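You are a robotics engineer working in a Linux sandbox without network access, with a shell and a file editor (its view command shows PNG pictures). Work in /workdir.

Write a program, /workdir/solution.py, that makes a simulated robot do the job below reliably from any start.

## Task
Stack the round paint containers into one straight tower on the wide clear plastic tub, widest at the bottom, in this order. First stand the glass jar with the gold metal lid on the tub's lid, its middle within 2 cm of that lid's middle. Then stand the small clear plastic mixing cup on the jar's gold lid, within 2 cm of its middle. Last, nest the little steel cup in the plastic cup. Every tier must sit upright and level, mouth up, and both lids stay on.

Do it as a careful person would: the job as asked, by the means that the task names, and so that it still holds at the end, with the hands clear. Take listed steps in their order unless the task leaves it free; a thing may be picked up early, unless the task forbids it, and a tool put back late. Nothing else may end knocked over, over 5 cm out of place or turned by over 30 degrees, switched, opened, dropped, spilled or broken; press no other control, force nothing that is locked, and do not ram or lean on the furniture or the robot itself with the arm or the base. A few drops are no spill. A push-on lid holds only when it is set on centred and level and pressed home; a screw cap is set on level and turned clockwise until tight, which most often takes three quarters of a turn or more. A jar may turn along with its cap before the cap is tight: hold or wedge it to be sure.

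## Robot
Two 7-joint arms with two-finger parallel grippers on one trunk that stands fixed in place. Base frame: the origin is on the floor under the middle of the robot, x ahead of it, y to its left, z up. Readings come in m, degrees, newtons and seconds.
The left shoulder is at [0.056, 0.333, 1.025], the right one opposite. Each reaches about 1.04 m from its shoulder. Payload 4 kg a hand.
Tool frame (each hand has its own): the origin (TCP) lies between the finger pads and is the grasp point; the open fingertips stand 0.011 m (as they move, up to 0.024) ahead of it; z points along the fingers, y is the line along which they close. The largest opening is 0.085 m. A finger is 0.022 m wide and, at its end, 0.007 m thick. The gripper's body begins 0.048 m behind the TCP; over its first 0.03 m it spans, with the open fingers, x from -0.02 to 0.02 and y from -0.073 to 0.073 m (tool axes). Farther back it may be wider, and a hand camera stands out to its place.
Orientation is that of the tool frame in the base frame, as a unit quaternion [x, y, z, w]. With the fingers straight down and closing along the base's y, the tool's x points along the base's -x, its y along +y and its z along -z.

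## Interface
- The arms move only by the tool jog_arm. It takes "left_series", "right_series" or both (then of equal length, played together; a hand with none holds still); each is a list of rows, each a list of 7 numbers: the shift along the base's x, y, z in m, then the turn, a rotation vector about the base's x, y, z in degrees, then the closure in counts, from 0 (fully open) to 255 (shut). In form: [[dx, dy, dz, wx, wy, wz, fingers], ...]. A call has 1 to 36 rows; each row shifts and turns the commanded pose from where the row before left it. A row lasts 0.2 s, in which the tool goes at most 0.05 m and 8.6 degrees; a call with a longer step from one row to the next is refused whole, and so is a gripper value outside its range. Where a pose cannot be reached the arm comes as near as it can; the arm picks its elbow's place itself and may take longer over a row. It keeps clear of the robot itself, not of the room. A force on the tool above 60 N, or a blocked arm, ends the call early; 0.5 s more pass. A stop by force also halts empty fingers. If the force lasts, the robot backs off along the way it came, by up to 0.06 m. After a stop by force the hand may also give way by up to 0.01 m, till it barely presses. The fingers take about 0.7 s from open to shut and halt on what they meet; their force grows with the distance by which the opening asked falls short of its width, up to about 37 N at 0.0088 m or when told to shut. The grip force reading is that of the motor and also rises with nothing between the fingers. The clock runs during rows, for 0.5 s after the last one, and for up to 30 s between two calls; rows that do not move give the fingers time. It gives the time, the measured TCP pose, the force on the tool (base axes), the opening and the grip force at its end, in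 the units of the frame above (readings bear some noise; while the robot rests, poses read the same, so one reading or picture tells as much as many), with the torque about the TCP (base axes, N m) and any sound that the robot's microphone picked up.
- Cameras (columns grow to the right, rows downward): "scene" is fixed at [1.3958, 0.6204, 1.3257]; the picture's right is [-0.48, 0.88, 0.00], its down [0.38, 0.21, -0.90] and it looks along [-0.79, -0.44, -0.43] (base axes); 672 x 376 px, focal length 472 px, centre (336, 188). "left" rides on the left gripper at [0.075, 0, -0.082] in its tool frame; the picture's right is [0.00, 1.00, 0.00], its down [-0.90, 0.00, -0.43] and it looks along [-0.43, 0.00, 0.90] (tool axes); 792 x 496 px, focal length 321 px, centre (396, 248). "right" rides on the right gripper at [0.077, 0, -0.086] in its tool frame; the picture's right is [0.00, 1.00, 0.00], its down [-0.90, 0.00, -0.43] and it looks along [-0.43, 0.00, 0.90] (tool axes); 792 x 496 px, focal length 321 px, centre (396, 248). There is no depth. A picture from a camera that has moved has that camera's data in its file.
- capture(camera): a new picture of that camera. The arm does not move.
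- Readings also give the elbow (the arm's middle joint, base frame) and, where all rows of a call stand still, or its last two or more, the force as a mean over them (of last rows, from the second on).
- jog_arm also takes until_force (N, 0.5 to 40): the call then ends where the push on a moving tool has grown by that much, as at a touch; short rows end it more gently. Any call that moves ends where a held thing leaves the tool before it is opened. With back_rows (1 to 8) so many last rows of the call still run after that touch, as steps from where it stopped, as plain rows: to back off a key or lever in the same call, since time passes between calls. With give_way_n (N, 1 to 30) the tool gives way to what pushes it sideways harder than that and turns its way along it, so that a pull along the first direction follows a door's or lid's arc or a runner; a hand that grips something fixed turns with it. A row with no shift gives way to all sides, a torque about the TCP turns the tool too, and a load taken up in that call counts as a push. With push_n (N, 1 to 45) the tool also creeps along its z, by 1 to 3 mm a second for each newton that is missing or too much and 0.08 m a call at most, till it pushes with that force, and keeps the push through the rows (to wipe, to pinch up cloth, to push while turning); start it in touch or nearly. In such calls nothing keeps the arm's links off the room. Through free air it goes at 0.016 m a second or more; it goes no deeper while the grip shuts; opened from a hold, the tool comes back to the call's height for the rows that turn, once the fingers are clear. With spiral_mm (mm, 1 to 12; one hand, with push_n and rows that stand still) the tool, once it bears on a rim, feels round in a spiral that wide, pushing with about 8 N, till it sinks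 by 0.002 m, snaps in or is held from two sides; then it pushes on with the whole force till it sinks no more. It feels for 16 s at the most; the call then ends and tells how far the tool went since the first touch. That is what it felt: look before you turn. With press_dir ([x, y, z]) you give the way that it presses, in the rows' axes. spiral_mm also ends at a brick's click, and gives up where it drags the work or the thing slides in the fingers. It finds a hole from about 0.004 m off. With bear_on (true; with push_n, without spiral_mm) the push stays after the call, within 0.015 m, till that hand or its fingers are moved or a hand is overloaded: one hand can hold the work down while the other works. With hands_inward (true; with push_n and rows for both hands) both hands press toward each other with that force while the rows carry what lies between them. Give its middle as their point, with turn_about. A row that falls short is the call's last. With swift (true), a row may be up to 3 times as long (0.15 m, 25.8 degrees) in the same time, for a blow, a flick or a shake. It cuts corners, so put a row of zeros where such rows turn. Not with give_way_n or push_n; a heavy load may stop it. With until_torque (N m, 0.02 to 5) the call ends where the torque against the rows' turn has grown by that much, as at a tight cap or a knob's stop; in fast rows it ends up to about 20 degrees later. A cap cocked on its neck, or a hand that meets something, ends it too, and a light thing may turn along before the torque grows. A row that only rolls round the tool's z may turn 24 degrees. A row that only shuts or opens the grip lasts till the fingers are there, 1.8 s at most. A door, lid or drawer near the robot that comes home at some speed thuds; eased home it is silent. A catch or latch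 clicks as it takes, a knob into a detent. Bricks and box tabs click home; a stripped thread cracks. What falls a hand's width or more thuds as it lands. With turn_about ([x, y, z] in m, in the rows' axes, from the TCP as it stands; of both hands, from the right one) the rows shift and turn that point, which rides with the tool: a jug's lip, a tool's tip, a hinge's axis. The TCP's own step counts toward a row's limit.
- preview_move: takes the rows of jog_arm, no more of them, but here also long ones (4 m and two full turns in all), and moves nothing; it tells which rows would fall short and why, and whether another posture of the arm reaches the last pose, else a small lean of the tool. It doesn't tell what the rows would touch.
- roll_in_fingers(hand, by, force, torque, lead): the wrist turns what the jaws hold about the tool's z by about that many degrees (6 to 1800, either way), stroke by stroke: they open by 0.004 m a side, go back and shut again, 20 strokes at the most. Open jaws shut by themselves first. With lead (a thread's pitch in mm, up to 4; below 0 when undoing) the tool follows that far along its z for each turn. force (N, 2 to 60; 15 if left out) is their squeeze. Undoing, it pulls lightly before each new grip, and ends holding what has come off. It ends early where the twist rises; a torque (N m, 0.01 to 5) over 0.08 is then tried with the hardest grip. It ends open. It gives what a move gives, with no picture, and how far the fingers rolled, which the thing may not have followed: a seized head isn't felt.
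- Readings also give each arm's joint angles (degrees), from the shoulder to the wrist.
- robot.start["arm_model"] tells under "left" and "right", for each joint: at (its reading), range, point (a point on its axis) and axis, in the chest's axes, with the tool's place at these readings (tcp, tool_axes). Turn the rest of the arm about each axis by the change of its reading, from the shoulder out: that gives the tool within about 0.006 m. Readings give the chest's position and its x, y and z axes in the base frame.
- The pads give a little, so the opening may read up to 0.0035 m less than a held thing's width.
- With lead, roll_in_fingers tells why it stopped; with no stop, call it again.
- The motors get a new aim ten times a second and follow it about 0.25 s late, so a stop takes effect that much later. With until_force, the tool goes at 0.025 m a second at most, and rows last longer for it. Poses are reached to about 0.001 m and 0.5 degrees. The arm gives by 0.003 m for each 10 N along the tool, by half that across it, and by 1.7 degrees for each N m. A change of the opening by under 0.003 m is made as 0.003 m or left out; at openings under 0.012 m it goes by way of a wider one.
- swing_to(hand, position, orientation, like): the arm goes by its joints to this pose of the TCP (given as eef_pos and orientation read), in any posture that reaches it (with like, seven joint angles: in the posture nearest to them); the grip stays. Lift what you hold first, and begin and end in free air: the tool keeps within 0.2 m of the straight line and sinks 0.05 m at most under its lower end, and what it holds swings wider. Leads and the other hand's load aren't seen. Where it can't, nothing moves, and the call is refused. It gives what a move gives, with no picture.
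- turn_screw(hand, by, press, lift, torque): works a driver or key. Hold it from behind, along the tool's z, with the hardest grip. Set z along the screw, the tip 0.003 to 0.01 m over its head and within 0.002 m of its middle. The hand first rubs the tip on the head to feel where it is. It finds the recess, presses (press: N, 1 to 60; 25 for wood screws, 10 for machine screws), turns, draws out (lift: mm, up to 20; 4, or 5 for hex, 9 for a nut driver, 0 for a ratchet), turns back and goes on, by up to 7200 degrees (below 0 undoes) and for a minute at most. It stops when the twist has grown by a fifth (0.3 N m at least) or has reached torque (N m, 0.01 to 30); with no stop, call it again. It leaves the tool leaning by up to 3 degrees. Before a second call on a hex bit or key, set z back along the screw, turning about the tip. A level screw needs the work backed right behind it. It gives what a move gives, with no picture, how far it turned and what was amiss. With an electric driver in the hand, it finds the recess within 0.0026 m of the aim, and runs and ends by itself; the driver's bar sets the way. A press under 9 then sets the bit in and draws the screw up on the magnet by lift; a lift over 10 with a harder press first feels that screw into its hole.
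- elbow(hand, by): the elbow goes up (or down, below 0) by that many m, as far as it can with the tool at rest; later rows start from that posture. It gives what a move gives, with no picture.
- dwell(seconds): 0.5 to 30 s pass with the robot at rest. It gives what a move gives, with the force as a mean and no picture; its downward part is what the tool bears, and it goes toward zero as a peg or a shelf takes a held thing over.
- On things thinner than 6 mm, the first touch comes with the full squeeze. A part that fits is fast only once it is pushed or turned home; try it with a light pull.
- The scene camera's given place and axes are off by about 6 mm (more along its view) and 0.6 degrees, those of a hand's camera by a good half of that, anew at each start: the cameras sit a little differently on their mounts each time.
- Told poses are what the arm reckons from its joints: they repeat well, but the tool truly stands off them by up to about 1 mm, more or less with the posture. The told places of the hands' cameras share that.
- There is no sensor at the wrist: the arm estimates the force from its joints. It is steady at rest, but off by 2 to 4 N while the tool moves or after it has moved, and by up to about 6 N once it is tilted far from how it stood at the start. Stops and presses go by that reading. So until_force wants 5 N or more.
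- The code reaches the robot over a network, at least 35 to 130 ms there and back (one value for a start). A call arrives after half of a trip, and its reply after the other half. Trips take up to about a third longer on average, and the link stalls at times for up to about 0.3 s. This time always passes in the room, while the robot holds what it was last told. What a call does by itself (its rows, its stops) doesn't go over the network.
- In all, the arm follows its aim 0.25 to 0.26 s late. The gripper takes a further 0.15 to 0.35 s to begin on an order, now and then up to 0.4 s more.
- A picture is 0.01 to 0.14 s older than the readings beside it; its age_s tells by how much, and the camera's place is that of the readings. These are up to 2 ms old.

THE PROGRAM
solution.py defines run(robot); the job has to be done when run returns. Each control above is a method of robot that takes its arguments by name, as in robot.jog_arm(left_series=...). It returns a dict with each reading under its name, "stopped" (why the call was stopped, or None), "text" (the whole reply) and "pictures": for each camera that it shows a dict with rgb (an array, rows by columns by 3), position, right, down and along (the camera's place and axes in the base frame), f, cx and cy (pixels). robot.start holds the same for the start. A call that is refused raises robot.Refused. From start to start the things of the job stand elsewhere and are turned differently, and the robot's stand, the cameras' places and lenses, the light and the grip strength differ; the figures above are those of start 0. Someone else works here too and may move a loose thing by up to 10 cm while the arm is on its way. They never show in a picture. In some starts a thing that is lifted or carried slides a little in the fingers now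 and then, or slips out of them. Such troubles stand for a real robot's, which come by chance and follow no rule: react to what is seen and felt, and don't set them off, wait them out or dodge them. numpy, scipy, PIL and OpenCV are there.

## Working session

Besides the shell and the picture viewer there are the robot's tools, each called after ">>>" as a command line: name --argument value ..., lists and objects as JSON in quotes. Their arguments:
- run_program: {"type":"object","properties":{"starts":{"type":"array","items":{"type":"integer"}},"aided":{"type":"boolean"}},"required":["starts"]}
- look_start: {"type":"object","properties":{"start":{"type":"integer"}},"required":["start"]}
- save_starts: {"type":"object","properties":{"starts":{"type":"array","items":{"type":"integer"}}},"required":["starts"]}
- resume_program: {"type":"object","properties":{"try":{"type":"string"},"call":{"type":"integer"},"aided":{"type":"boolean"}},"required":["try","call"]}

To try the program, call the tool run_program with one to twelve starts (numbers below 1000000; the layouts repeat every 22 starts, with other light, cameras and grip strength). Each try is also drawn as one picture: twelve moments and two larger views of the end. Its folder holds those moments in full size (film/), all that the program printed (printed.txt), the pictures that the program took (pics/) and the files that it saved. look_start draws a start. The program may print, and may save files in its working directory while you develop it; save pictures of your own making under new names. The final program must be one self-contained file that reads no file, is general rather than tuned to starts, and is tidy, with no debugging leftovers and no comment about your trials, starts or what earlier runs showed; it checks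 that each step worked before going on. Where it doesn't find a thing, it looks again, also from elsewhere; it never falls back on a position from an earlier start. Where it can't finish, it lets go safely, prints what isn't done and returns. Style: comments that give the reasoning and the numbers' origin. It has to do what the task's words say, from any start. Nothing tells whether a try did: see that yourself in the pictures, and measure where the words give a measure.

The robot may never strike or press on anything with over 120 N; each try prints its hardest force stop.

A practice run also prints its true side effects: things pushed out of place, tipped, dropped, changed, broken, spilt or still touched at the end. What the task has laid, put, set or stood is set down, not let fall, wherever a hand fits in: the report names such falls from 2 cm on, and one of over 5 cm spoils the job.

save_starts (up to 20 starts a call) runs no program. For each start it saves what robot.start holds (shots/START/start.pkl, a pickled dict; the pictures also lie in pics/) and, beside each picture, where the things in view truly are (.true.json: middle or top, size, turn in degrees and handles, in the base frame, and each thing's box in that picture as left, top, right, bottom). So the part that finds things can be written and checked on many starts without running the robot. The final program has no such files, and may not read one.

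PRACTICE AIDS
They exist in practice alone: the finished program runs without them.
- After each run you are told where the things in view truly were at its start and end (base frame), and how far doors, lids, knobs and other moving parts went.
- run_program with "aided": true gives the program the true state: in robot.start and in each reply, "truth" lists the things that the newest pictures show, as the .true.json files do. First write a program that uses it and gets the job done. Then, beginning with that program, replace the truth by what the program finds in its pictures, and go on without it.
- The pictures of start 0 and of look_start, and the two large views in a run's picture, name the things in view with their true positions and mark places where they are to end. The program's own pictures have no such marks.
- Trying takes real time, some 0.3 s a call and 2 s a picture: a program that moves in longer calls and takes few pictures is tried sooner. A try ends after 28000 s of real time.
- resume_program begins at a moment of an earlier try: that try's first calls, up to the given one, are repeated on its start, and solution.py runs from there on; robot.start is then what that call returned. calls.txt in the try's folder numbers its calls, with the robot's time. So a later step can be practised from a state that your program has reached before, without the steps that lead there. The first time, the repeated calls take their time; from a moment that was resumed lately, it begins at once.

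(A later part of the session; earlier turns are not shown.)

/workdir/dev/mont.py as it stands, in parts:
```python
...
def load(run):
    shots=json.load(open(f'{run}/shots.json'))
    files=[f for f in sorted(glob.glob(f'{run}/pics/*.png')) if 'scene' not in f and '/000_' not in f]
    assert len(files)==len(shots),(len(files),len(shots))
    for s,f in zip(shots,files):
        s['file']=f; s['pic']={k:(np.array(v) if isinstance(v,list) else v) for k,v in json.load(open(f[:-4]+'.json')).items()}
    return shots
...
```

```bash
cd /workdir; cat dev/p4_job.py
```

```text
# ---------------------------------------------------------------------------------- the job

# Survey poses of the left hand (x, y, z, yaw, tilt), mirrored for the right one. They cover
# AREA from 0.4 m up, and their different headings are what reveals the cameras' mounts.
SURVEY = ((0.44, 0.20, 1.11, 0, 30), (0.64, 0.15, 1.10, -35, 45),
          (0.75, 0.20, 1.10, 0, 40), (0.56, 0.30, 1.10, 35, 35))


class Job:
    def __init__(self, robot):
        self.robot = robot
        self.arms = [Arm(robot, "left"), Arm(robot, "right")]
        self.rim = dict.fromkeys((TUB, JAR, CUP, STEEL, POT))  # last seen middles of the rims
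        self.clutter = []
        self.load = None  # while something is held: its arm, its kind, its rim in the tool frame

    # ------------------------------------------------------------------ what stands where

    def stacked(self, kind):
        """Whether it was last seen on the tier below, safely inside the 2 cm allowed."""
        rim, below = self.rim[kind], self.rim[BELOW[kind]]
        return (rim is not None and below is not None and apart(rim, below) < 0.013
                and abs(rim[2] - below[2] - kind.rise) < 0.008)

    def remaining(self):
        return list(itertools.dropwhile(self.stacked, BELOW))

    def survey(self, shift=0.0):
        """Pictures of the whole bench, by hand; shift moves the viewpoints for a new search."""
        views = []
        for arm in self.arms:
            views.append([])
            arm.tag = 'survey'  # dev
            for x, y, z, yaw, tilt in SURVEY:
                tool = tool_axes(yaw * arm.side, tilt)
                arm.move(arm.raised((x - abs(shift) / 2, (y + shift) * arm.side), tool, z), tool)
                views[-1].append(arm.look())
            arm.tag = ''  # dev
            arm.move(*arm.rest)
        return views

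    def locate(self, views, kinds):
        """Find these kinds in survey pictures: on the tier below, else anywhere on the bench."""
        for kind in kinds:
            below = self.rim.get(BELOW.get(kind))
            rim = None
            if below is not None:
                rim = self.seen_on(views, kind, below)
            if rim is None:
                rim = seek_rim(views, kind, AREA, BENCH + kind.height)
            self.rim[kind] = rim
            log('LOCATE', kind.name, rim)  # dev

    def seen_on(self, views, kind, below):
        """Its rim's middle if it stands on the tier below, whose colour then shows round it."""
        peaks = rim_peaks(views, kind, around(below, 0.03), below[2] + kind.rise, 0.001, 0.36)
        if peaks and (kind is not STEEL or colour_fits(views, kind, peaks[0][1])):
            return peaks[0][1]
        return None

    def prepare(self):
        # The hand that is farther out has the free way, and it then makes room for the other.
        for arm in sorted(self.arms, key=lambda arm: -arm.pos[1] * arm.side):
            arm.unfold()
        views = self.survey()
        for arm, mount in zip(self.arms, fit_mounts(views)):
            arm.mount = mount
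            log('MOUNT', mount)  # dev
        views = sum(views, [])
        self.locate(views, list(self.rim))
        self.clutter = dark_clutter(views, [rim for rim in self.rim.values() if rim is not None])
        log('CLUTTER', len(self.clutter), np.array(self.clutter)[::8, :2].round(2) if self.clutter else '')  # dev

    def search(self, kinds):
        """Look over the bench again, each time from other places, for what is not accounted for."""
        for shift in (0.06, -0.06, 0.15):
            self.locate(sum(self.survey(shift), []), [k for k in kinds if self.rim[k] is None])
            if all(self.rim[kind] is not None for kind in kinds):
                return
        raise Stuck("cannot find the " + " and the ".join(
            kind.name for kind in kinds if self.rim[kind] is None))

    def look(self, arm):
        """A picture in which what the hand holds is marked as hiding the view."""
        view = arm.look()
        if self.load:
            _, kind, held = self.load
            rim = arm.pos + arm.tool @ held
            view.screens.append(np.vstack([rim + (kind.radius + 0.001) * circle(24),
                                           rim + kind.foot * circle(24) - kind.height * UP]))
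        return view

    def sight(self, arm, kind):
        """Measure its rim again. If it is not where it was, someone moved it: look round."""
        was, (start, tool) = self.rim[kind], arm.aim
        view = self.look(arm)
        rim = measure_rim(view, kind, was)
        ahead = np.cross(UP, tool[:, 1])
        # It goes 0.1 m at most, but may then be behind the fingers: draw back, and to the sides.
        for aside in (None, 0.0, 0.09, -0.09):
            if rim is not None:
                break
            if aside is not None:
                height = max(start[2], self.travel_height(tool))
                arm.move(arm.raised(arm.aim[0], tool, height))
                arm.move(arm.raised(start - 0.13 * ahead + aside * tool[:, 1], tool, height))
                view = self.look(arm)
            rough = seek_rim([view], kind, around(was, 0.13), was[2])
            rim = None if rough is None else measure_rim(view, kind, rough)
        self.rim[kind] = rim
        if rim is None:
            raise Setback(f"the {kind.name} is not where it was seen")
        return apart(rim, was)

    # ------------------------------------------------------------------ choosing the grasp

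    def travel_height(self, tool):
        """TCP height at which the fingers and their load pass 0.03 m over everything."""
        top = max([BENCH + 0.135] + [rim[2] for kind, rim in self.rim.items() if rim is not None
                                     and not (self.load and kind is self.load[1])])
        hang = 0.027
        if self.load:
            _, kind, held = self.load
            hang = max(hang, kind.height - (tool @ held)[2])
        return top + 0.03 + hang

    def best_yaw(self, arm, kind, rim, tilt):
        """(cost, yaw) of the roomiest and easiest way to hold this kind with its rim there."""
        known = [(*other[:2], k.radius, other[2]) for k, other in self.rim.items()
                 if other is not None and k is not kind
                 and not (apart(other, rim) < k.radius and other[2] < rim[2] + 0.01)]
        columns = np.array(known + self.clutter).reshape(-1, 4)
        certainty = np.r_[np.ones(len(known)), np.full(len(self.clutter), 0.2)]
        straight = np.degrees(np.arctan2(*(rim - arm.shoulder)[1::-1]))
        options = [(np.inf, straight)]
        for turn in range(-70, 71, 10):
            tool = tool_axes(straight + turn, tilt)
            pos = rim - tool @ rim_in_tool(kind, tilt)
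            hover = pos + 0.06 * UP
            spans = [arm.stretch(p, tool) for p in (pos, hover)]
            if min(spans) < 0.29 or max(spans) > 0.727:
                continue
            way_in = (hover + arm.raised(pos, tool, max(hover[2], BENCH + 0.3))) / 2
            gaps = np.minimum(*(arm.clearance(p, tool, kind.gape, columns) for p in (pos, way_in)))
            crowding = certainty * (np.maximum(0.04 - gaps, 0) / 0.014) ** 3
            strain = (turn / 40) ** 2 + (max(max(spans) - 0.66, 0) / 0.04) ** 2
            options.append((strain + crowding.max(initial=0), straight + turn))
        return min(options)

    def plan(self, kind):
        """The arm, tilt and yaw for taking it. The tilt must suit the tower too; yaw may change."""
        goal = self.rim[BELOW[kind]] + kind.rise * UP
        options = []
        for arm, tilt in itertools.product(self.arms, range(10, 66, 5)):
            taking, yaw = self.best_yaw(arm, kind, self.rim[kind], tilt)
            placing, _ = self.best_yaw(arm, kind, goal, tilt)
            # Near a tilt of 30 degrees the camera looks straight down.
            options.append((taking + placing + ((tilt - 30) / 15) ** 2, arm, tilt, yaw))
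        cost, arm, tilt, yaw = min(options, key=lambda option: option[0])
        log('PLAN', kind.name, cost, arm.name, tilt, yaw)  # dev
        if not np.isfinite(cost):
            raise Stuck(f"the {kind.name} or the tower is out of reach")
        return arm, tilt, yaw

    def travel(self, arm, pos, tool):
        """Up, across over everything, and down to a pose."""
        height = self.travel_height(arm.aim[1])
        if arm.aim[0][2] < height - 0.005:
            arm.move(arm.raised(*arm.aim, height), step=0.025)
        if pos[2] < height - 0.005:
            arm.move(arm.raised(pos, tool, height), tool)
        arm.move(pos, tool)

    def withdraw(self, arm):
        if apart(arm.pos, arm.rest[0]) > 0.01:
            self.travel(arm, *arm.rest)

    # ------------------------------------------------------------------ taking and placing

    def approach(self, arm, kind, tilt, yaw):
        """Bring the open fingers round it, looking three times. False if it was moved meanwhile."""
        tool = tool_axes(yaw, tilt)
        offset = -tool @ rim_in_tool(kind, tilt)
        clear = fingers_under_tcp(tool, kind.gape) - offset[2]  # the tips are then at rim height
        arm.open_to(kind.gape)
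        self.travel(arm, self.rim[kind] + offset + (clear + 0.04) * UP, tool)
        for height in (0.04, 0.012):
            before = arm.aim[0]
            if self.sight(arm, kind) > 0.008 or np.linalg.norm(arm.aim[0] - before) > 0.001:
                return False
            if height > 0.02:
                arm.move(self.rim[kind] + offset + (clear + 0.012) * UP, step=0.015)
        pos = self.rim[kind] + offset
        arm.move(pos + (clear + 0.006) * UP)
        if arm.move(pos, step=0.005, touch=7):
            arm.move(arm.pos + 0.04 * UP)
            return False
        arm.settle(pos, 0.0007 if kind is STEEL else 0.0015)
        rim = measure_rim(arm.look(), kind, self.rim[kind], reach=0.006)
        if rim is None or apart(rim, self.rim[kind]) > 0.003:
            arm.move(pos + (clear + 0.04) * UP, step=0.015)
            return False
        return True

    def check_load(self):
        """Measure how it lies in the fingers now; tell how far it has slid down since last time."""
        arm, kind, held = self.load
        expected = arm.pos + arm.tool @ held
        rim = measure_rim(arm.look(), kind, expected, sunk=np.arange(-0.004, 0.021, 0.002))
        if rim is None or arm.opening < kind.squeeze + 0.002:
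            raise Setback(f"the {kind.name} is not in the fingers as it should be")
        self.load = arm, kind, arm.tool.T @ (rim - arm.pos)
        return expected[2] - rim[2]

    def take(self, kind):
        for _ in range(6):
            arm, tilt, yaw = self.plan(kind)
            for other in self.arms:
                if other is not arm:
                    self.withdraw(other)
            if self.approach(arm, kind, tilt, yaw):
                break
        else:
            raise Setback(f"the fingers did not get round the {kind.name}")
        arm.open_to(kind.squeeze)
        # Closing centres it between the pads; its height is that at which it stood.
        self.load = arm, kind, arm.tool.T @ (self.rim[kind] - arm.pos) * (1, 0, 1)
        if not -0.007 < arm.opening - 2 * kind.radius < 0.003:
            raise Setback(f"the fingers closed to {arm.opening:.3f} m on the {kind.name}")
        arm.move(arm.aim[0] + 0.03 * UP, step=0.012)
        self.check_load()
        return arm, tilt

    def set_down(self, rim):
        """Lower the load till it stands with its rim there, and let go."""
        arm, kind, held = self.load
        pos = rim - arm.tool @ held
        arm.move(pos + 0.006 * UP, step=0.012)
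        arm.settle(pos + 0.006 * UP, 0.0015)
        # At 1 mm a row, the 0.25 s by which the stop is late adds only 4 N to the touch.
        arm.move(pos - 0.004 * UP, step=0.001, touch=5)
        self.release()

    def nest(self, mouth):
        """Lower the steel cup into the plastic one till the fingertips are just over its rim."""
        arm, kind, held = self.load
        pos = mouth - arm.tool @ held
        # 1.5 mm allow for the arm's error in height: touching fingers would drag the light cup.
        pos[2] = mouth[2] + fingers_under_tcp(arm.tool, arm.opening) + 0.0015
        arm.move(pos + 0.018 * UP, step=0.012)
        arm.settle(pos + 0.018 * UP, 0.001)
        arm.move(pos + 0.002 * UP, step=0.004)
        arm.settle(pos + 0.002 * UP, 0.0008)
        arm.move(pos, step=0.001)
        arm.settle(pos, 0.0004)
        log('NEST err', (arm.pos - pos) * 1000); arm.look()  # dev
        self.release()

    def release(self):
        """Open the fingers and lift them clear of the rim."""
        arm, kind, held = self.load
        self.rim[kind] = arm.pos + arm.tool @ held
        arm.open_to(kind.gape)
        self.load = None
        clear = self.rim[kind][2] + fingers_under_tcp(arm.tool, kind.gape) + 0.03
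        arm.move(arm.aim[0] + max(clear - arm.pos[2], 0.02) * UP, step=0.012)

    def place(self, arm, kind, tilt):
        below = BELOW[kind]
        for _ in range(4):
            goal = self.rim[below] + kind.rise * UP
            cost, yaw = self.best_yaw(arm, kind, goal, tilt)
            if not np.isfinite(cost):
                raise Setback(f"the {below.name} is now out of this grasp's reach")
            tool = tool_axes(yaw, tilt)
            # Stop short of the tower, so that the camera sees its top past the load.
            over = self.rim[below] + (kind.height + 0.015) * UP - tool @ self.load[2]
            short = {JAR: 0.11, CUP: 0.07, STEEL: 0.05}[kind]
            stop = over - short * heading(yaw)
            self.travel(arm, stop, tool)
            if self.sight(arm, below) < 0.02 and np.linalg.norm(arm.aim[0] - stop) < 0.001:
                break
        else:
            raise Setback(f"the {below.name} does not stay where it was seen")
        self.check_load()
        over = self.rim[below] + (kind.height + 0.015) * UP - arm.tool @ self.load[2]
        if over[2] > arm.aim[0][2] + 0.004:  # it has slid down: first make up for that
            arm.move(np.array([*arm.aim[0][:2], over[2]]))
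        arm.move(over, step=0.02)
        if kind is STEEL:
            self.nest(self.rim[below])
        else:
            self.set_down(self.rim[below] + kind.rise * UP)

    def inspect(self, arm, kind):
        """Look at the new top of the tower: it must show at the height and place that is due."""
        below = BELOW[kind]
        view = arm.look()
        due = np.array([*self.rim[kind][:2], self.rim[below][2] + kind.rise])
        self.rim[kind] = measure_rim(view, kind, due, reach=0.02)
        if kind is STEEL:
            self.rim[CUP] = measure_rim(view, CUP, self.rim[CUP], reach=0.02)
        log('RESULT', kind.name, self.rim[kind], self.rim[below])  # dev
        if not self.stacked(kind):
            raise Setback(f"the {kind.name} does not stand on the {below.name} as it should")

    def recover(self):
        """After a setback: put down whatever is still held, and get the hands out of the way."""
        if self.load:
            arm, kind, held = self.load
            if arm.opening > kind.squeeze + 0.002:
                rim = self.rim[kind]
                self.travel(arm, rim + 0.02 * UP - arm.tool @ held, arm.aim[1])
                self.set_down(rim)
            else:
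                self.rim[kind] = self.load = None
        for arm in self.arms:
            self.withdraw(arm)
            arm.open_to(0.085)

    def build(self):
        self.prepare()
        for _ in range(12):
            if not self.remaining():
                return
            kind = self.remaining()[0]
            try:
                if any(self.rim[k] is None for k in (TUB, BELOW[kind], kind)):
                    self.search([k for k in self.rim if k in (TUB, BELOW[kind], kind)])
                    continue
                arm, tilt = self.take(kind)
                self.place(arm, kind, tilt)
                self.inspect(arm, kind)
            except Setback as setback:
                print(f"{setback}; trying again")
                log('SETBACK', setback)  # dev
                self.recover()
        raise Stuck("too many tries went wrong")


def run(robot):
    job = Job(robot)
    try:
        job.build()
    except (Setback, Stuck, robot.Refused) as trouble:
        print(f"stopping: {trouble}")
    try:
        job.recover()
    except (Setback, robot.Refused) as trouble:
        print(f"could not withdraw: {trouble}")
    for kind in job.remaining():
        print(f"not done: the {kind.name} is not on the {BELOW[kind].name}")
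    print([(t['name'][:7], t['tilt']) for t in robot.capture(camera='scene').get('truth') or [] if 'mixing' in t['name']])  # dev
```

```bash
cd /workdir; for s in 24 28 29 31; do echo "=== $s"; grep -E "MOUNT|LOCATE|CLUTTER|PLAN|NEST|RESULT|SETBACK|  rim |look" runs/008_start$s/log.txt | grep -v "look [0-7] " | cut -c1-220; done | head -190
```

```text
=== 24
MOUNT [0.0025, 0.0008, 0.0099, 0.0013, 0.0057, 0.0039]
MOUNT [0.0, -0.0015, -0.001, -0.0039, 0.0001, -0.0015]
LOCATE tub [0.7006, -0.0024, 0.888]
LOCATE jar [0.8087, -0.3592, 0.903]
LOCATE plastic cup [0.5789, -0.0985, 0.842]
LOCATE steel cup [0.627, 0.1104, 0.821]
LOCATE paint pot [0.8423, -0.1416, 0.83]
CLUTTER 213 [[0.36, 0.07], [0.39, 0.07], [0.41, 0.12], [0.42, 0.34], [0.44, 0.45], [0.47, 0.45], [0.5, 0.45], [0.52, 0.5], [0.87, 0.36], [0.9, 0.39], [0.94, -0.32], [0.95, -0.28], [0.94, 0.6], [0.95, 0.61], [0.98, 0.52],
PLAN jar 0.0 right 30 -1.993
  look 8 ('plastic', [0.578, -0.097, 0.821], 0) ('waste j', [0.81, -0.359, 0.897], 0) ('small s', [0.627, 0.111, 0.81], 0)
    rim jar 0.5666 [0.8095, -0.3603, 0.903] [0.8, -1.1, 0.0]
  look 9 ('plastic', [0.578, -0.097, 0.821], 0) ('waste j', [0.81, -0.359, 0.897], 0) ('small s', [0.627, 0.111, 0.81], 0)
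    rim jar 0.5772 [0.81, -0.3597, 0.903] [0.4, 0.6, 0.0]
  look 10 ('plastic', [0.578, -0.097, 0.821], 0) ('waste j', [0.81, -0.359, 0.897], 0) ('small s', [0.627, 0.111, 0.81], 0)
    rim jar 0.528 [0.8096, -0.3603, 0.903] [-0.3, -0.6, 0.0]
  look 11 ('plastic', [0.578, -0.097, 0.821], 0) ('waste j', [0.81, -0.358, 0.928], 0) ('small s', [0.627, 0.111, 0.81], 0)
    rim jar 0.4761 [0.8103, -0.3595, 0.9335] [0.0, -0.2, 0.0]
  look 12 ('plastic', [0.578, -0.097, 0.821], 0) ('waste j', [0.602, -0.052, 0.999], 0) ('small s', [0.627, 0.111, 0.81], 0)
    rim tub 0.6222 [0.7006, -0.0035, 0.888] [0.0, -1.2, 0.0]
  look 13 ('plastic', [0.578, -0.097, 0.821], 0) ('waste j', [0.602, -0.052, 0.999], 0) ('small s', [0.627, 0.111, 0.81], 0)
    rim jar 0.4266 [0.602, -0.0524, 1.0046] [-0.3, 0.6, 0.0]
  look 14 ('plastic', [0.578, -0.097, 0.821], 0) ('waste j', [0.7, -0.002, 0.985], 0) ('small s', [0.627, 0.111, 0.81], 0)
    rim jar 0.5449 [0.7008, -0.0034, 0.991] [0.5, -0.1, 0.0]
RESULT jar [0.7008, -0.0034, 0.991] [0.7006, -0.0035, 0.888]
PLAN plastic cup 0.0 right 30 24.1541
  look 15 ('plastic', [0.578, -0.097, 0.821], 0) ('waste j', [0.7, -0.002, 0.985], 0) ('small s', [0.627, 0.111, 0.81], 0)
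    rim plastic cup 0.6682 [0.5786, -0.0979, 0.842] [-0.3, 0.6, 0.0]
  look 16 ('plastic', [0.578, -0.097, 0.821], 0) ('waste j', [0.7, -0.002, 0.985], 0) ('small s', [0.627, 0.111, 0.81], 0)
    rim plastic cup 0.6436 [0.5782, -0.0979, 0.842] [-0.4, 0.0, 0.0]
  look 17 ('plastic', [0.578, -0.097, 0.821], 0) ('waste j', [0.7, -0.002, 0.985], 0) ('small s', [0.627, 0.111, 0.81], 0)
    rim plastic cup 0.6463 [0.5784, -0.0981, 0.842] [0.2, -0.3, 0.0]
  look 18 ('plastic', [0.578, -0.096, 0.851], 0) ('waste j', [0.7, -0.002, 0.985], 0) ('small s', [0.627, 0.111, 0.81], 0)
    rim plastic cup 0.51 [0.578, -0.097, 0.8704] [-0.6, 0.8, -2.0]
  look 19 ('plastic', [0.638, -0.035, 1.029], 1) ('waste j', [0.7, -0.002, 0.985], 0) ('small s', [0.627, 0.111, 0.81], 0)
    rim jar 0.5373 [0.6997, -0.0036, 0.991] [-1.1, -0.2, 0.0]
  look 20 ('plastic', [0.638, -0.035, 1.029], 1) ('waste j', [0.7, -0.002, 0.985], 0) ('small s', [0.627, 0.111, 0.81], 0)
    rim plastic cup 0.4967 [0.6385, -0.0355, 1.048] [0.3, -0.3, 0.0]
  look 21 ('plastic', [0.699, -0.003, 1.012], 0) ('waste j', [0.7, -0.002, 0.985], 0) ('small s', [0.627, 0.111, 0.81], 0)
    rim plastic cup 0.6363 [0.6996, -0.0039, 1.033] [0.1, 0.2, 0.0]
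RESULT plastic cup [0.6996, -0.0039, 1.033] [0.6997, -0.0036, 0.991]
PLAN steel cup 0.0508 left 30 -21.294
  look 22 ('plastic', [0.699, -0.003, 1.012], 0) ('waste j', [0.7, -0.002, 0.985], 0) ('small s', [0.627, 0.111, 0.81], 0)
    rim steel cup 0.5695 [0.6271, 0.1109, 0.821] [0.1, 0.5, 0.0]
  look 23 ('plastic', [0.699, -0.003, 1.012], 0) ('waste j', [0.7, -0.002, 0.985], 0) ('small s', [0.627, 0.111, 0.81], 0)
    rim steel cup 0.4862 [0.6272, 0.1108, 0.821] [0.1, -0.2, 0.0]
  look 24 ('plastic', [0.699, -0.003, 1.012], 0) ('waste j', [0.7, -0.002, 0.985], 0) ('small s', [0.627, 0.111, 0.81], 0)
    rim steel cup 0.4601 [0.6269, 0.1107, 0.821] [-0.3, -0.1, 0.0]
  look 25 ('plastic', [0.699, -0.003, 1.012], 0) ('waste j', [0.7, -0.002, 0.985], 0) ('small s', [0.627, 0.111, 0.84], 1)
    rim steel cup 0.5529 [0.6265, 0.1107, 0.8486] [-0.2, 0.5, -2.0]
  look 26 ('plastic', [0.699, -0.003, 1.012], 0) ('waste j', [0.7, -0.002, 0.985], 0) ('small s', [0.654, 0.019, 1.062], 3)
    rim plastic cup 0.6131 [0.6989, -0.0028, 1.033] [-0.7, 1.1, 0.0]
  look 27 ('plastic', [0.699, -0.003, 1.012], 0) ('waste j', [0.7, -0.002, 0.985], 0) ('small s', [0.654, 0.019, 1.062], 3)
    rim steel cup 0.5717 [0.654, 0.0198, 1.0718] [-1.1, 0.3, 2.0]
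NEST err [0.6842, 0.2895, -0.2501]
  look 28 ('plastic', [0.699, -0.003, 1.012], 0) ('waste j', [0.7, -0.002, 0.985], 0) ('small s', [0.699, -0.003, 1.032], 3)
  look 29 ('plastic', [0.699, -0.003, 1.012], 0) ('waste j', [0.7, -0.002, 0.985], 0) ('small s', [0.7, -0.002, 1.024], 6)
    rim steel cup 0.6653 [0.6992, -0.0023, 1.033] [-0.3, 0.2, 0.0]
    rim plastic cup 0.4801 [0.6984, -0.0026, 1.033] [-0.4, 0.2, 0.0]
RESULT steel cup [0.6992, -0.0023, 1.033] [0.6984, -0.0026, 1.033]
=== 28
MOUNT [-0.0022, -0.001, -0.0065, -0.0075, 0.004, -0.0027]
MOUNT [0.0016, 0.0032, -0.0005, 0.0001, 0.0017, -0.0057]
LOCATE tub [0.7335, 0.0335, 0.888]
LOCATE jar [0.7448, -0.1079, 0.903]
LOCATE plastic cup [0.7143, 0.2789, 0.842]
LOCATE steel cup [0.7884, 0.1842, 0.821]
LOCATE paint pot [0.8406, -0.0926, 0.83]
CLUTTER 273 [[0.36, -0.08], [0.41, -0.09], [0.36, 0.1], [0.39, 0.1], [0.42, 0.1], [0.41, 0.36], [0.42, 0.44], [0.44, 0.45], [0.46, 0.47], [0.49, 0.4], [0.5, 0.44], [0.52, 0.5], [0.86, 0.39], [0.89, 0.42], [0.92, 0.61], [
PLAN jar 0.1572 right 30 28.0938
  look 8 ('plastic', [0.716, 0.279, 0.821], 0) ('waste j', [0.746, -0.108, 0.897], 0) ('small s', [0.79, 0.184, 0.81], 0)
    rim jar 0.5342 [0.7457, -0.1084, 0.903] [0.8, -0.5, 0.0]
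  look 9 ('plastic', [0.716, 0.279, 0.821], 0) ('waste j', [0.746, -0.108, 0.897], 0) ('small s', [0.79, 0.184, 0.81], 0)
    rim jar 0.5493 [0.7457, -0.1084, 0.903] [0.0, -0.0, 0.0]
  look 10 ('plastic', [0.716, 0.279, 0.821], 0) ('waste j', [0.746, -0.108, 0.897], 0) ('small s', [0.79, 0.184, 0.81], 0)
    rim jar 0.4873 [0.7455, -0.1088, 0.903] [-0.2, -0.4, 0.0]
  look 11 ('plastic', [0.716, 0.279, 0.821], 0) ('waste j', [0.746, -0.108, 0.926], 0) ('small s', [0.79, 0.184, 0.81], 0)
    rim jar 0.4579 [0.7457, -0.1084, 0.9303] [0.1, -0.0, -2.0]
  look 12 ('plastic', [0.716, 0.279, 0.821], 0) ('waste j', [0.637, -0.018, 1.003], 0) ('small s', [0.79, 0.184, 0.81], 0)
    rim tub 0.5918 [0.7335, 0.0321, 0.888] [-0.1, -1.4, 0.0]
  look 13 ('plastic', [0.716, 0.279, 0.821], 0) ('waste j', [0.637, -0.018, 1.003], 0) ('small s', [0.79, 0.184, 0.81], 0)
    rim jar 0.4237 [0.6366, -0.0185, 1.0086] [-0.0, 0.1, 2.0]
  look 14 ('plastic', [0.716, 0.279, 0.821], 0) ('waste j', [0.734, 0.033, 0.985], 0) ('small s', [0.79, 0.184, 0.81], 0)
    rim jar 0.5354 [0.7339, 0.0326, 0.991] [-0.1, 0.1, 0.0]
RESULT jar [0.7339, 0.0326, 0.991] [0.7335, 0.0321, 0.888]
PLAN plastic cup 0.0997 left 30 -4.697
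  look 15 ('plastic', [0.716, 0.279, 0.821], 0) ('waste j', [0.734, 0.033, 0.985], 0) ('small s', [0.79, 0.184, 0.81], 0)
    rim plastic cup 0.6337 [0.7157, 0.2792, 0.842] [1.3, 0.2, 0.0]
  look 16 ('plastic', [0.716, 0.279, 0.821], 0) ('waste j', [0.734, 0.033, 0.985], 0) ('small s', [0.79, 0.184, 0.81], 0)
    rim plastic cup 0.6328 [0.7161, 0.2792, 0.842] [0.4, 0.1, 0.0]
  look 17 ('plastic', [0.716, 0.279, 0.821], 0) ('waste j', [0.734, 0.033, 0.985], 0) ('small s', [0.79, 0.184, 0.81], 0)
    rim plastic cup 0.6177 [0.7158, 0.2793, 0.842] [-0.3, 0.1, 0.0]
  look 18 ('plastic', [0.716, 0.278, 0.851], 0) ('waste j', [0.734, 0.033, 0.985], 0) ('small s', [0.79, 0.184, 0.81], 0)
    rim plastic cup 0.5408 [0.7162, 0.2788, 0.8701] [-0.0, -0.2, -2.0]
  look 19 ('plastic', [0.671, 0.06, 1.028], 1) ('waste j', [0.734, 0.033, 0.985], 0) ('small s', [0.79, 0.184, 0.81], 0)
    rim jar 0.5181 [0.734, 0.0334, 0.991] [0.1, 0.8, 0.0]
  look 20 ('plastic', [0.671, 0.06, 1.028], 1) ('waste j', [0.734, 0.033, 0.985], 0) ('small s', [0.79, 0.184, 0.81], 0)
    rim plastic cup 0.4879 [0.6713, 0.0607, 1.0493] [0.1, -0.5, 2.0]
  look 21 ('plastic', [0.735, 0.033, 1.012], 0) ('waste j', [0.734, 0.033, 0.985], 0) ('small s', [0.79, 0.184, 0.81], 0)
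    rim plastic cup 0.6063 [0.7347, 0.0331, 1.033] [-0.6, -0.3, 0.0]
RESULT plastic cup [0.7347, 0.0331, 1.033] [0.734, 0.0334, 0.991]
PLAN steel cup 0.1736 left 35 -21.4826
  look 22 ('plastic', [0.735, 0.033, 1.012], 0) ('waste j', [0.734, 0.033, 0.985], 0) ('small s', [0.79, 0.184, 0.81], 0)
    rim steel cup 0.5664 [0.7902, 0.1843, 0.821] [1.8, 0.1, 0.0]
  look 23 ('plastic', [0.735, 0.033, 1.012], 0) ('waste j', [0.734, 0.033, 0.985], 0) ('small s', [0.79, 0.184, 0.81], 0)
    rim steel cup 0.5424 [0.7899, 0.1843, 0.821] [-0.3, 0.0, 0.0]
  look 24 ('plastic', [0.735, 0.033, 1.012], 0) ('waste j', [0.734, 0.033, 0.985], 0) ('small s', [0.79, 0.184, 0.81], 0)
    rim steel cup 0.5083 [0.7901, 0.1845, 0.821] [0.1, 0.2, 0.0]
  look 25 ('plastic', [0.735, 0.033, 1.012], 0) ('waste j', [0.734, 0.033, 0.985], 0) ('small s', [0.79, 0.184, 0.84], 0)
    rim steel cup 0.5768 [0.79, 0.1841, 0.8501] [0.6, -0.5, 0.0]
  look 26 ('plastic', [0.735, 0.033, 1.012], 0) ('waste j', [0.734, 0.033, 0.985], 0) ('small s', [0.688, 0.053, 1.059], 0)
    rim plastic cup 0.5488 [0.7344, 0.0333, 1.033] [-0.2, 0.3, 0.0]
  look 27 ('plastic', [0.735, 0.033, 1.012], 0) ('waste j', [0.734, 0.033, 0.985], 0) ('small s', [0.688, 0.053, 1.059], 0)
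    rim steel cup 0.6184 [0.6885, 0.0536, 1.0693] [-0.1, 0.2, 0.0]
NEST err [0.1389, -0.0861, 0.3294]
  look 28 ('plastic', [0.735, 0.033, 1.012], 0) ('waste j', [0.734, 0.033, 0.985], 0) ('small s', [0.734, 0.033, 1.032], 0)
  look 29 ('plastic', [0.735, 0.033, 1.012], 0) ('waste j', [0.734, 0.033, 0.985], 0) ('small s', [0.735, 0.033, 1.02], 3)
    rim steel cup 0.5875 [0.7348, 0.0333, 1.033] [0.2, 0.0, 0.0]
    rim plastic cup 0.5253 [0.7349, 0.033, 1.033] [0.4, -0.3, 0.0]
RESULT steel cup [0.7348, 0.0333, 1.033] [0.7349, 0.033, 1.033]
=== 29
MOUNT [0.001, 0.0026, 0.0025, 0.0004, -0.0022, 0.0082]
MOUNT [0.0037, -0.0009, -0.0026, 0.0008, -0.003, 0.0014]
LOCATE tub [0.7079, 0.1769, 0.888]
LOCATE jar [0.6784, -0.2383, 0.903]
LOCATE plastic cup [0.7748, 0.486, 0.842]
LOCATE steel cup [0.7111, 0.3265, 0.821]
LOCATE paint pot [0.8913, 0.0081, 0.83]
CLUTTER 182 [[0.36, -0.11], [0.38, -0.12], [0.39, -0.14], [0.41, -0.14], [0.42, -0.11], [0.38, 0.1], [0.41, 0.08], [0.39, 0.34], [0.41, -0.35], [0.46, 0.42], [0.54, 0.42], [0.89, 0.48], [0.92, 0.52], [0.97, -0.11], [0.98
PLAN jar 0.4482 left 40 -42.5481
  look 8 ('plastic', [0.776, 0.489, 0.821], 0) ('waste j', [0.679, -0.239, 0.897], 0) ('small s', [0.711, 0.328, 0.81], 0)
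    rim jar 0.498 [0.6788, -0.2392, 0.903] [0.3, -0.8, 0.0]
  look 9 ('plastic', [0.776, 0.489, 0.821], 0) ('waste j', [0.679, -0.239, 0.897], 0) ('small s', [0.711, 0.328, 0.81], 0)
    rim jar 0.5024 [0.6787, -0.2392, 0.903] [-0.1, -0.0, 0.0]
  look 10 ('plastic', [0.776, 0.489, 0.821], 0) ('waste j', [0.679, -0.239, 0.897], 0) ('small s', [0.711, 0.328, 0.81], 0)
    rim jar 0.4819 [0.6781, -0.239, 0.903] [-0.6, 0.2, 0.0]
  look 11 ('plastic', [0.776, 0.489, 0.821], 0) ('waste j', [0.679, -0.24, 0.926], 0) ('small s', [0.711, 0.328, 0.81], 0)
    rim jar 0.5129 [0.6782, -0.24, 0.9298] [-0.3, -0.6, -2.0]
  look 12 ('plastic', [0.776, 0.489, 0.821], 0) ('waste j', [0.601, 0.201, 1.003], 0) ('small s', [0.711, 0.328, 0.81], 0)
    rim tub 0.5538 [0.707, 0.1779, 0.888] [-1.0, 1.0, 0.0]
  look 13 ('plastic', [0.776, 0.489, 0.821], 0) ('waste j', [0.601, 0.202, 1.002], 0) ('small s', [0.711, 0.328, 0.81], 0)
    rim jar 0.4706 [0.601, 0.2015, 1.0067] [0.5, -0.0, 0.0]
  look 14 ('plastic', [0.776, 0.489, 0.821], 0) ('waste j', [0.707, 0.178, 0.985], 0) ('small s', [0.711, 0.328, 0.81], 0)
    rim jar 0.5321 [0.7069, 0.1776, 0.991] [0.2, 0.3, 0.0]
RESULT jar [0.7069, 0.1776, 0.991] [0.707, 0.1779, 0.888]
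PLAN plastic cup 0.0 left 30 12.0197
  look 15 ('plastic', [0.718, 0.43, 0.821], 0) ('waste j', [0.707, 0.178, 0.985], 0) ('small s', [0.711, 0.328, 0.81], 0)
    rim plastic cup 0 None 
    rim plastic cup 0.477 [0.7191, 0.4313, 0.842] [-0.0, -1.6, 0.0]
PLAN plastic cup 0.0819 left 30 8.436
  look 16 ('plastic', [0.718, 0.43, 0.821], 0) ('waste j', [0.707, 0.178, 0.985], 0) ('small s', [0.711, 0.328, 0.81], 0)
    rim plastic cup 0.6803 [0.7182, 0.4307, 0.842] [-0.8, -0.6, 0.0]
  look 17 ('plastic', [0.718, 0.43, 0.821], 0) ('waste j', [0.707, 0.178, 0.985], 0) ('small s', [0.711, 0.328, 0.81], 0)
    rim plastic cup 0.6777 [0.7181, 0.4309, 0.842] [-0.1, 0.1, 0.0]
  look 18 ('plastic', [0.718, 0.43, 0.821], 0) ('waste j', [0.707, 0.178, 0.985], 0) ('small s', [0.711, 0.328, 0.81], 0)
    rim plastic cup 0.6507 [0.7181, 0.4309, 0.842] [0.0, -0.0, 0.0]
  look 19 ('plastic', [0.718, 0.43, 0.851], 0) ('waste j', [0.707, 0.178, 0.985], 0) ('small s', [0.711, 0.328, 0.81], 0)
    rim plastic cup 0.5407 [0.7179, 0.4298, 0.8701] [0.2, -0.1, -2.0]
  look 20 ('plastic', [0.639, 0.192, 1.029], 0) ('waste j', [0.707, 0.178, 0.985], 0) ('small s', [0.711, 0.328, 0.81], 0)
    rim jar 0.5615 [0.7063, 0.1774, 0.991] [-0.6, -0.2, 0.0]
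  look 21 ('plastic', [0.639, 0.192, 1.029], 0) ('waste j', [0.707, 0.178, 0.985], 0) ('small s', [0.711, 0.328, 0.81], 0)
    rim plastic cup 0.4784 [0.639, 0.1924, 1.0482] [-0.5, 0.5, 0.0]
  look 22 ('plastic', [0.707, 0.176, 1.012], 0) ('waste j', [0.707, 0.178, 0.985], 0) ('small s', [0.711, 0.328, 0.81], 0)
    rim plastic cup 0.6655 [0.7072, 0.1759, 1.033] [0.3, -0.4, 0.0]
RESULT plastic cup [0.7072, 0.1759, 1.033] [0.7063, 0.1774, 0.991]
PLAN steel cup 0.2503 left 30 -20.5659
  look 23 ('plastic', [0.707, 0.176, 1.012], 0) ('waste j', [0.707, 0.178, 0.985], 0) ('small s', [0.711, 0.328, 0.81], 0)
    rim steel cup 0.6035 [0.7113, 0.3284, 0.821] [0.3, 1.9, 0.0]
  look 24 ('plastic', [0.707, 0.176, 1.012], 0) ('waste j', [0.707, 0.178, 0.985], 0) ('small s', [0.711, 0.328, 0.81], 0)
    rim steel cup 0.5435 [0.7113, 0.3283, 0.821] [-0.1, -0.1, 0.0]
  look 25 ('plastic', [0.707, 0.176, 1.012], 0) ('waste j', [0.707, 0.178, 0.985], 0) ('small s', [0.711, 0.328, 0.81], 0)
    rim steel cup 0.4366 [0.711, 0.3282, 0.821] [-0.2, -0.1, 0.0]
  look 26 ('plastic', [0.707, 0.176, 1.012], 0) ('waste j', [0.707, 0.178, 0.985], 0) ('small s', [0.711, 0.328, 0.84], 1)
    rim steel cup 0.5614 [0.7113, 0.3285, 0.8486] [-0.2, 0.1, -2.0]
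  look 27 ('plastic', [0.707, 0.176, 1.012], 0) ('waste j', [0.707, 0.178, 0.985], 0) ('small s', [0.658, 0.188, 1.06], 1)
    rim plastic cup 0.6229 [0.7067, 0.1762, 1.033] [-0.5, 0.3, 0.0]
  look 28 ('plastic', [0.707, 0.176, 1.012], 0) ('waste j', [0.707, 0.178, 0.985], 0) ('small s', [0.658, 0.188, 1.06], 1)
    rim steel cup 0.5738 [0.6585, 0.1883, 1.0688] [0.3, 0.1, 0.0]
NEST err [-0.1932, -0.0846, -0.2348]
  look 29 ('plastic', [0.707, 0.176, 1.012], 0) ('waste j', [0.707, 0.178, 0.985], 0) ('small s', [0.706, 0.176, 1.032], 1)
  look 30 ('plastic', [0.706, 0.176, 1.012], 0) ('waste j', [0.707, 0.178, 0.985], 0) ('small s', [0.706, 0.177, 1.02], 5)
    rim steel cup 0.5873 [0.707, 0.1758, 1.033] [0.5, -0.3, 0.0]
    rim plastic cup 0.5283 [0.7065, 0.1752, 1.033] [-0.2, -1.0, 0.0]
RESULT steel cup [0.707, 0.1758, 1.033] [0.7065, 0.1752, 1.033]
=== 31
MOUNT [0.001, 0.0024, 0.001, -0.0009, 0.001, -0.0021]
MOUNT [0.0003, 0.0044, 0.002, 0.0013, 0.0033, -0.0026]
LOCATE tub [0.6384, 0.0334, 0.888]
LOCATE jar [0.7657, -0.2474, 0.903]
LOCATE plastic cup [0.5258, 0.3468, 0.842]
```

```bash
cd /workdir; ls runs/008_start24 runs/008_start24/film; cat runs/008_start24/printed.txt; cat dev/mont.py; python3 -c "
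import json
print(json.dumps(json.load(open('shots/0/pics/'+sorted(__import__('os').listdir('shots/0/pics'))[-1])),indent=0)[:200])
"; ls shots/0/pics
```

```text
runs/008_start24:
calls.txt
film
film.png
log.txt
pics
printed.txt
shots.json
solution.py

runs/008_start24/film:
00_0s.png
01_14s.png
02_28s.png
03_67s.png
04_79s.png
05_94s.png
06_106s.png
07_120s.png
08_134s.png
09_150s.png
10_168s.png
11_176s.png
[('plastic', 0), ('small s', 6)]
import sys,json,glob,cv2,numpy as np
def load(run):
    shots=json.load(open(f'{run}/shots.json'))
    files=[f for f in sorted(glob.glob(f'{run}/pics/*.png')) if 'scene' not in f and '/000_' not in f]
    assert len(files)==len(shots),(len(files),len(shots))
    for s,f in zip(shots,files):
        s['file']=f; s['pic']={k:(np.array(v) if isinstance(v,list) else v) for k,v in json.load(open(f[:-4]+'.json')).items()}
    return shots
if __name__=='__main__':
    S=[s for s in load(sys.argv[1]) if any(s['tag'].startswith(t) for t in sys.argv[2].split(','))and (len(sys.argv)<4 or any(k in s['tag'] for k in sys.argv[3].split(',')))]
    ims=[]
    for s in S:
        im=cv2.imread(s['file'])[60:,146:646].copy(); im=(255*(im/255.)**0.75).astype('uint8'); cv2.putText(im,s['tag'],(5,15),0,0.5,(255,255,255)); ims.append(im)
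    while len(ims)%4: ims.append(ims[0]*0)
    cv2.imwrite('/tmp/m.png',np.vstack([np.hstack(ims[i:i+4]) for i in range(0,len(ims),4)]))
{
"time_s": 0.0,
"things": [
{
"name": "waste paint jar",
"centre": [
0.616,
0.068,
0.85
],
"size": [
0.072,
0.072,
0.1
],
"yaw": -111.0,
"tilt": 0,
"foot_top_z": [
0.8,
0.9
],
"box": [
268,
179,
301,
000_left.json
000_left.png
000_left.true.json
000_right.json
000_right.png
000_right.true.json
000_scene.json
000_scene.png
000_scene.true.json
```

>>> run_program --starts '[22,32,41,23,30,26]' --aided true

```text
start 22: the program ran to its end; ended at 169 s after 101 calls; force stops 0; side effects: none; picture: runs/009_start22/film.png
truly, at the start (base frame, m): waste paint jar middle [0.616, 0.068, 0.85], turned -111.0 degrees; rinsing tub's lid middle [0.764, 0.06, 0.887], turned -65.0 degrees; plastic mixing cup middle [0.606, 0.447, 0.821], turned 132.0 degrees; waste jar's lid middle [0.616, 0.068, 0.897], turned -111.0 degrees; small steel mixing cup middle [1.001, 0.207, 0.81], turned 122.0 degrees
truly, at the end (base frame, m): waste paint jar middle [0.764, 0.061, 0.938], turned -107.0 degrees; rinsing tub's lid middle [0.764, 0.06, 0.887], turned -65.0 degrees; plastic mixing cup middle [0.765, 0.061, 1.012], turned 72.0 degrees; waste jar's lid middle [0.764, 0.061, 0.985], turned -107.0 degrees; small steel mixing cup middle [0.765, 0.06, 1.02], turned 108.0 degrees
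truly, parts that move: airbrush's paint lever turns from 0 (shut) to 22 (open) degrees: -0 at the start, -0 to -0 on the way, -0 at the end
[('plastic', 0), ('small s', 0)]

start 32: the program ran to its end; ended at 193 s after 108 calls; force stops 0; side effects: none; picture: runs/009_start32/film.png
truly, at the start (base frame, m): waste paint jar middle [0.703, -0.39, 0.85], turned -160.0 degrees; rinsing tub's lid middle [0.714, -0.006, 0.887], turned -21.0 degrees; plastic mixing cup middle [0.769, 0.289, 0.821], turned 176.0 degrees; waste jar's lid middle [0.703, -0.39, 0.897], turned -160.0 degrees; small steel mixing cup middle [0.942, -0.25, 0.81], turned -171.0 degrees
truly, at the end (base frame, m): waste paint jar middle [0.715, -0.007, 0.938], turned -129.0 degrees; rinsing tub's lid middle [0.714, -0.006, 0.887], turned -21.0 degrees; plastic mixing cup middle [0.714, -0.008, 1.012], turned 152.0 degrees; waste jar's lid middle [0.715, -0.007, 0.985], turned -129.0 degrees; small steel mixing cup middle [0.714, -0.008, 1.024], turned 170.0 degrees
[('plastic', 0), ('small s', 1)]

start 41: the program ran to its end; ended at 180 s after 103 calls; force stops 0; side effects: none; picture: runs/009_start41/film.png
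truly, at the start (base frame, m): waste paint jar middle [0.727, -0.5, 0.85], turned 155.0 degrees; rinsing tub's lid middle [0.7, -0.024, 0.887], turned 161.0 degrees; plastic mixing cup middle [0.801, 0.004, 0.821], turned -89.0 degrees; waste jar's lid middle [0.727, -0.5, 0.897], turned 155.0 degrees; small steel mixing cup middle [0.769, -0.159, 0.81], turned 129.0 degrees; rinsing tub middle [0.7, -0.024, 0.843], turned 161.0 degrees
truly, at the end (base frame, m): waste paint jar middle [0.7, -0.025, 0.938], turned -165.0 degrees; rinsing tub's lid middle [0.7, -0.024, 0.887], turned 161.0 degrees; plastic mixing cup middle [0.701, -0.025, 1.012], turned -38.0 degrees; waste jar's lid middle [0.7, -0.025, 0.985], turned -165.0 degrees; small steel mixing cup middle [0.701, -0.026, 1.02], turned 105.0 degrees
[('plastic', 0), ('small s', 4)]

start 23: the program ran to its end; ended at 172 s after 99 calls; force stops 0; side effects: none; picture: runs/009_start23/film.png
truly, at the start (base frame, m): waste paint jar middle [0.652, -0.165, 0.85], turned -90.0 degrees; rinsing tub's lid middle [0.632, 0.093, 0.887], turned 1.0 degrees; plastic mixing cup middle [0.822, 0.07, 0.821], turned 9.0 degrees; waste jar's lid middle [0.652, -0.165, 0.897], turned -90.0 degrees; small steel mixing cup middle [0.828, -0.028, 0.81], turned 178.0 degrees; rinsing tub middle [0.632, 0.093, 0.843], turned 1.0 degrees
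truly, at the end (base frame, m): waste paint jar middle [0.632, 0.093, 0.938], turned -73.0 degrees; rinsing tub's lid middle [0.632, 0.093, 0.887], turned 1.0 degrees; plastic mixing cup middle [0.632, 0.092, 1.012], turned 22.0 degrees; waste jar's lid middle [0.632, 0.093, 0.985], turned -73.0 degrees; small steel mixing cup middle [0.632, 0.091, 1.02], turned 166.0 degrees
truly, parts that move: outlet pressure needle turns from -135 (shut) to 135 (open) degrees: -63 at the start, -63 to -63 on the way, -63 at the end; pressure regulator knob turns from 0 (shut) to 300 (open) degrees: 120 at the start, 120 to 120 on the way, 120 at the end
[('plastic', 0), ('small s', 1)]

start 30: the program ran to its end; ended at 190 s after 116 calls; force stops 0; side effects: none; picture: runs/009_start30/film.png
truly, at the start (base frame, m): waste paint jar middle [0.47, -0.061, 0.85], turned -7.0 degrees; rinsing tub's lid middle [0.515, 0.047, 0.887], turned -87.0 degrees; plastic mixing cup middle [0.662, 0.276, 0.821], turned -84.0 degrees; waste jar's lid middle [0.47, -0.061, 0.897], turned -7.0 degrees; small steel mixing cup middle [0.845, 0.19, 0.81], turned 15.0 degrees; rinsing tub middle [0.515, 0.047, 0.843], turned -87.0 degrees; china pot of red paint middle [0.74, -0.14, 0.815], turned -90.0 degrees
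truly, at the end (base frame, m): waste paint jar middle [0.515, 0.046, 0.938], turned -11.0 degrees; rinsing tub's lid middle [0.515, 0.047, 0.887], turned -87.0 degrees; plastic mixing cup middle [0.513, 0.045, 1.012], turned -117.0 degrees; waste jar's lid middle [0.515, 0.046, 0.985], turned -11.0 degrees; small steel mixing cup middle [0.513, 0.045, 1.02], turned -9.0 degrees
truly, parts that move: outlet pressure needle turns from -135 (shut) to 135 (open) degrees: -63 at the start, -63 to -63 on the way, -63 at the end
[('plastic', 0), ('small s', 1)]

start 26: the program ran to its end; ended at 92 s after 37 calls; force stops 0; side effects: waste jar/cap is still touched; picture: runs/009_start26/film.png
truly, at the start (base frame, m): waste paint jar middle [0.72, -0.179, 0.85], turned -31.0 degrees; rinsing tub's lid middle [0.624, 0.088, 0.887], turned -43.0 degrees; plastic mixing cup middle [0.724, 0.225, 0.821], turned -152.0 degrees; waste jar's lid middle [0.72, -0.179, 0.897], turned -31.0 degrees; small steel mixing cup middle [0.94, 0.118, 0.81], turned 138.0 degrees; rinsing tub middle [0.624, 0.088, 0.843], turned -43.0 degrees
truly, at the end (base frame, m): waste paint jar middle [0.721, -0.179, 0.975], turned -35.0 degrees; rinsing tub's lid middle [0.624, 0.088, 0.887], turned -43.0 degrees; plastic mixing cup middle [0.724, 0.225, 0.821], turned -152.0 degrees; waste jar's lid middle [0.721, -0.179, 1.022], turned -35.0 degrees; small steel mixing cup middle [0.94, 0.118, 0.81], turned 138.0 degrees; china pot of red paint middle [0.84, -0.04, 0.815], turned -90.0 degrees; airbrush stand middle [0.94, -0.22, 0.867], turned -90.0 degrees; clean stirring stick middle [0.925, -0.08, 0.801], turned -94.0 degrees; sponge middle [0.85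, -0.39, 0.816]; clean stirring stick middle [0.941, -0.082, 0.801], turned -91.0 degrees; clean stirring stick middle [0.957, -0.084, 0.801], turned -88.0 degrees; rinsing tub middle [0.624, 0.088, 0.843], turned -43.0 degrees; clean stirring stick middle [0.973, -0.086, 0.801], turned -85.0 degrees; open jar of water middle [1.04, -0.41, 0.842], turned -90.0 degrees
the jar is not in the fingers as it should be; trying again
stopping: the right arm's move ended early (reach)
could not withdraw: the right arm's move ended early (reach)
not done: the jar is not on the tub
not done: the plastic cup is not on the jar
not done: the steel cup is not on the plastic cup
[('plastic', 0), ('small s', 0)]
```

```bash
cd /workdir; grep -v "tint\|peak" runs/009_start26/log.txt | tail -32 | cut -c1-330
```

```text
  look 7 ('plastic', [0.724, 0.225, 0.821], 0) ('waste j', [0.72, -0.179, 0.897], 0) ('small s', [0.94, 0.118, 0.81], 0)
38.9 right [0.4003, -0.4204, 1.1499] open 0.0851 gf 0.0 F [-0.7, 3.1, 0.7] J [33, -18, 38, 103, 9, 65, 4] 
MOUNT [0.001, -0.0032, -0.0069, -0.0037, -0.0065, 0.0015]
MOUNT [-0.0034, 0.0049, 0.0096, 0.002, -0.0013, -0.0018]
LOCATE tub [0.6235, 0.0885, 0.888]
LOCATE jar [0.7192, -0.1785, 0.903]
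LOCATE plastic cup [0.7228, 0.2246, 0.842]
LOCATE steel cup [0.9377, 0.1184, 0.821]
LOCATE paint pot [0.8416, -0.0414, 0.83]
CLUTTER 243 [[0.36, -0.11], [0.39, -0.11], [0.41, -0.06], [0.44, -0.11], [0.38, 0.12], [0.41, 0.1], [0.44, 0.1], [0.39, -0.38], [0.42, 0.39], [0.44, 0.42], [0.46, 0.45], [0.84, 0.45], [0.89, 0.48], [0.9, -0.2], [0.92, -0.2], [0.94, -0.2], [0.95, -0.2], [0.97, -0.17], [0.95, 0.63], [0.97, 0.68], [1.0, 0.61], [1.02, 0.66], [1.05, 
PLAN jar 0.0 right 30 13.1109
70.0 right [0.4005, -0.42, 1.1502] open 0.0851 gf 0.0 F [-0.2, 3.4, 0.8] J [33, -18, 38, 103, 9, 66, 4] 
73.6 right [0.7206, -0.1783, 0.9914] open 0.0851 gf 0.0 F [-1.1, 1.8, 0.8] J [31, 35, 32, 79, -30, 42, 21] 
74.8 right [0.7202, -0.1788, 0.9572] open 0.0851 gf 0.1 F [0.0, 3.5, -0.1] J [30, 37, 29, 82, -31, 37, 24] 
  look 8 ('plastic', [0.724, 0.225, 0.821], 0) ('waste j', [0.72, -0.179, 0.897], 0) ('small s', [0.94, 0.118, 0.81], 0)
    rim jar 0.5366 [0.7199, -0.1794, 0.903] [0.7, -0.8, 0.0]
76.3 right [0.7206, -0.1793, 0.9293] open 0.0851 gf 0.1 F [-1.2, 3.4, 1.2] J [29, 39, 28, 84, -34, 33, 26] 
  look 9 ('plastic', [0.724, 0.225, 0.821], 0) ('waste j', [0.72, -0.179, 0.897], 0) ('small s', [0.94, 0.118, 0.81], 0)
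    rim jar 0.5133 [0.7199, -0.179, 0.903] [0.1, 0.3, 0.0]
77.6 right [0.721, -0.1785, 0.9238] open 0.0851 gf 0.1 F [-1.4, 3.5, 1.1] J [29, 39, 28, 84, -34, 33, 27] 
80.6 right [0.7209, -0.1787, 0.8728] open 0.0851 gf 0.1 F [-1.9, 4.7, 3.0] J [26, 42, 23, 87, -37, 25, 30] 
  look 10 ('plastic', [0.724, 0.225, 0.821], 0) ('waste j', [0.72, -0.179, 0.897], 0) ('small s', [0.94, 0.118, 0.81], 0)
    rim jar 0.53 [0.7196, -0.1796, 0.903] [-0.3, -0.5, 0.0]
82.3 right [0.721, -0.1789, 0.8736] open 0.0717 gf 24.8 F [-1.7, 2.5, 2.0] J [26, 42, 23, 87, -37, 25, 30] 
83.8 right [0.7212, -0.1789, 0.9042] open 0.0689 gf 24.2 F [-1.5, 4.1, 1.3] J [27, 40, 25, 86, -35, 29, 28] 
  look 11 ('plastic', [0.724, 0.225, 0.821], 0) ('waste j', [0.72, -0.179, 0.897], 0) ('small s', [0.94, 0.118, 0.81], 0)
    rim jar 0.3236 [0.713, -0.1805, 0.9316] [-7.1, -1.4, -2.0]
SETBACK the jar is not in the fingers as it should be
86.5 right [0.7207, -0.1788, 1.0381] open 0.0689 gf 24.8 F [-0.8, 1.7, -0.6] J [31, 33, 34, 73, -28, 49, 19] 
87.6 right [0.7221, -0.1784, 1.0379] open 0.0689 gf 24.7 F [-0.2, 1.9, -0.9] J [31, 33, 34, 73, -28, 49, 19] 
89.5 right [0.7238, -0.1779, 0.9039] open 0.0689 gf 24.8 F [-4.4, 1.8, 12.0] J [28, 40, 26, 86, -36, 29, 29] 
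91.6 right [0.7219, -0.1787, 1.029] open 0.0689 gf 24.7 F [0.4, 3.0, -1.4] J [32, 34, 34, 74, -29, 48, 20] 
```

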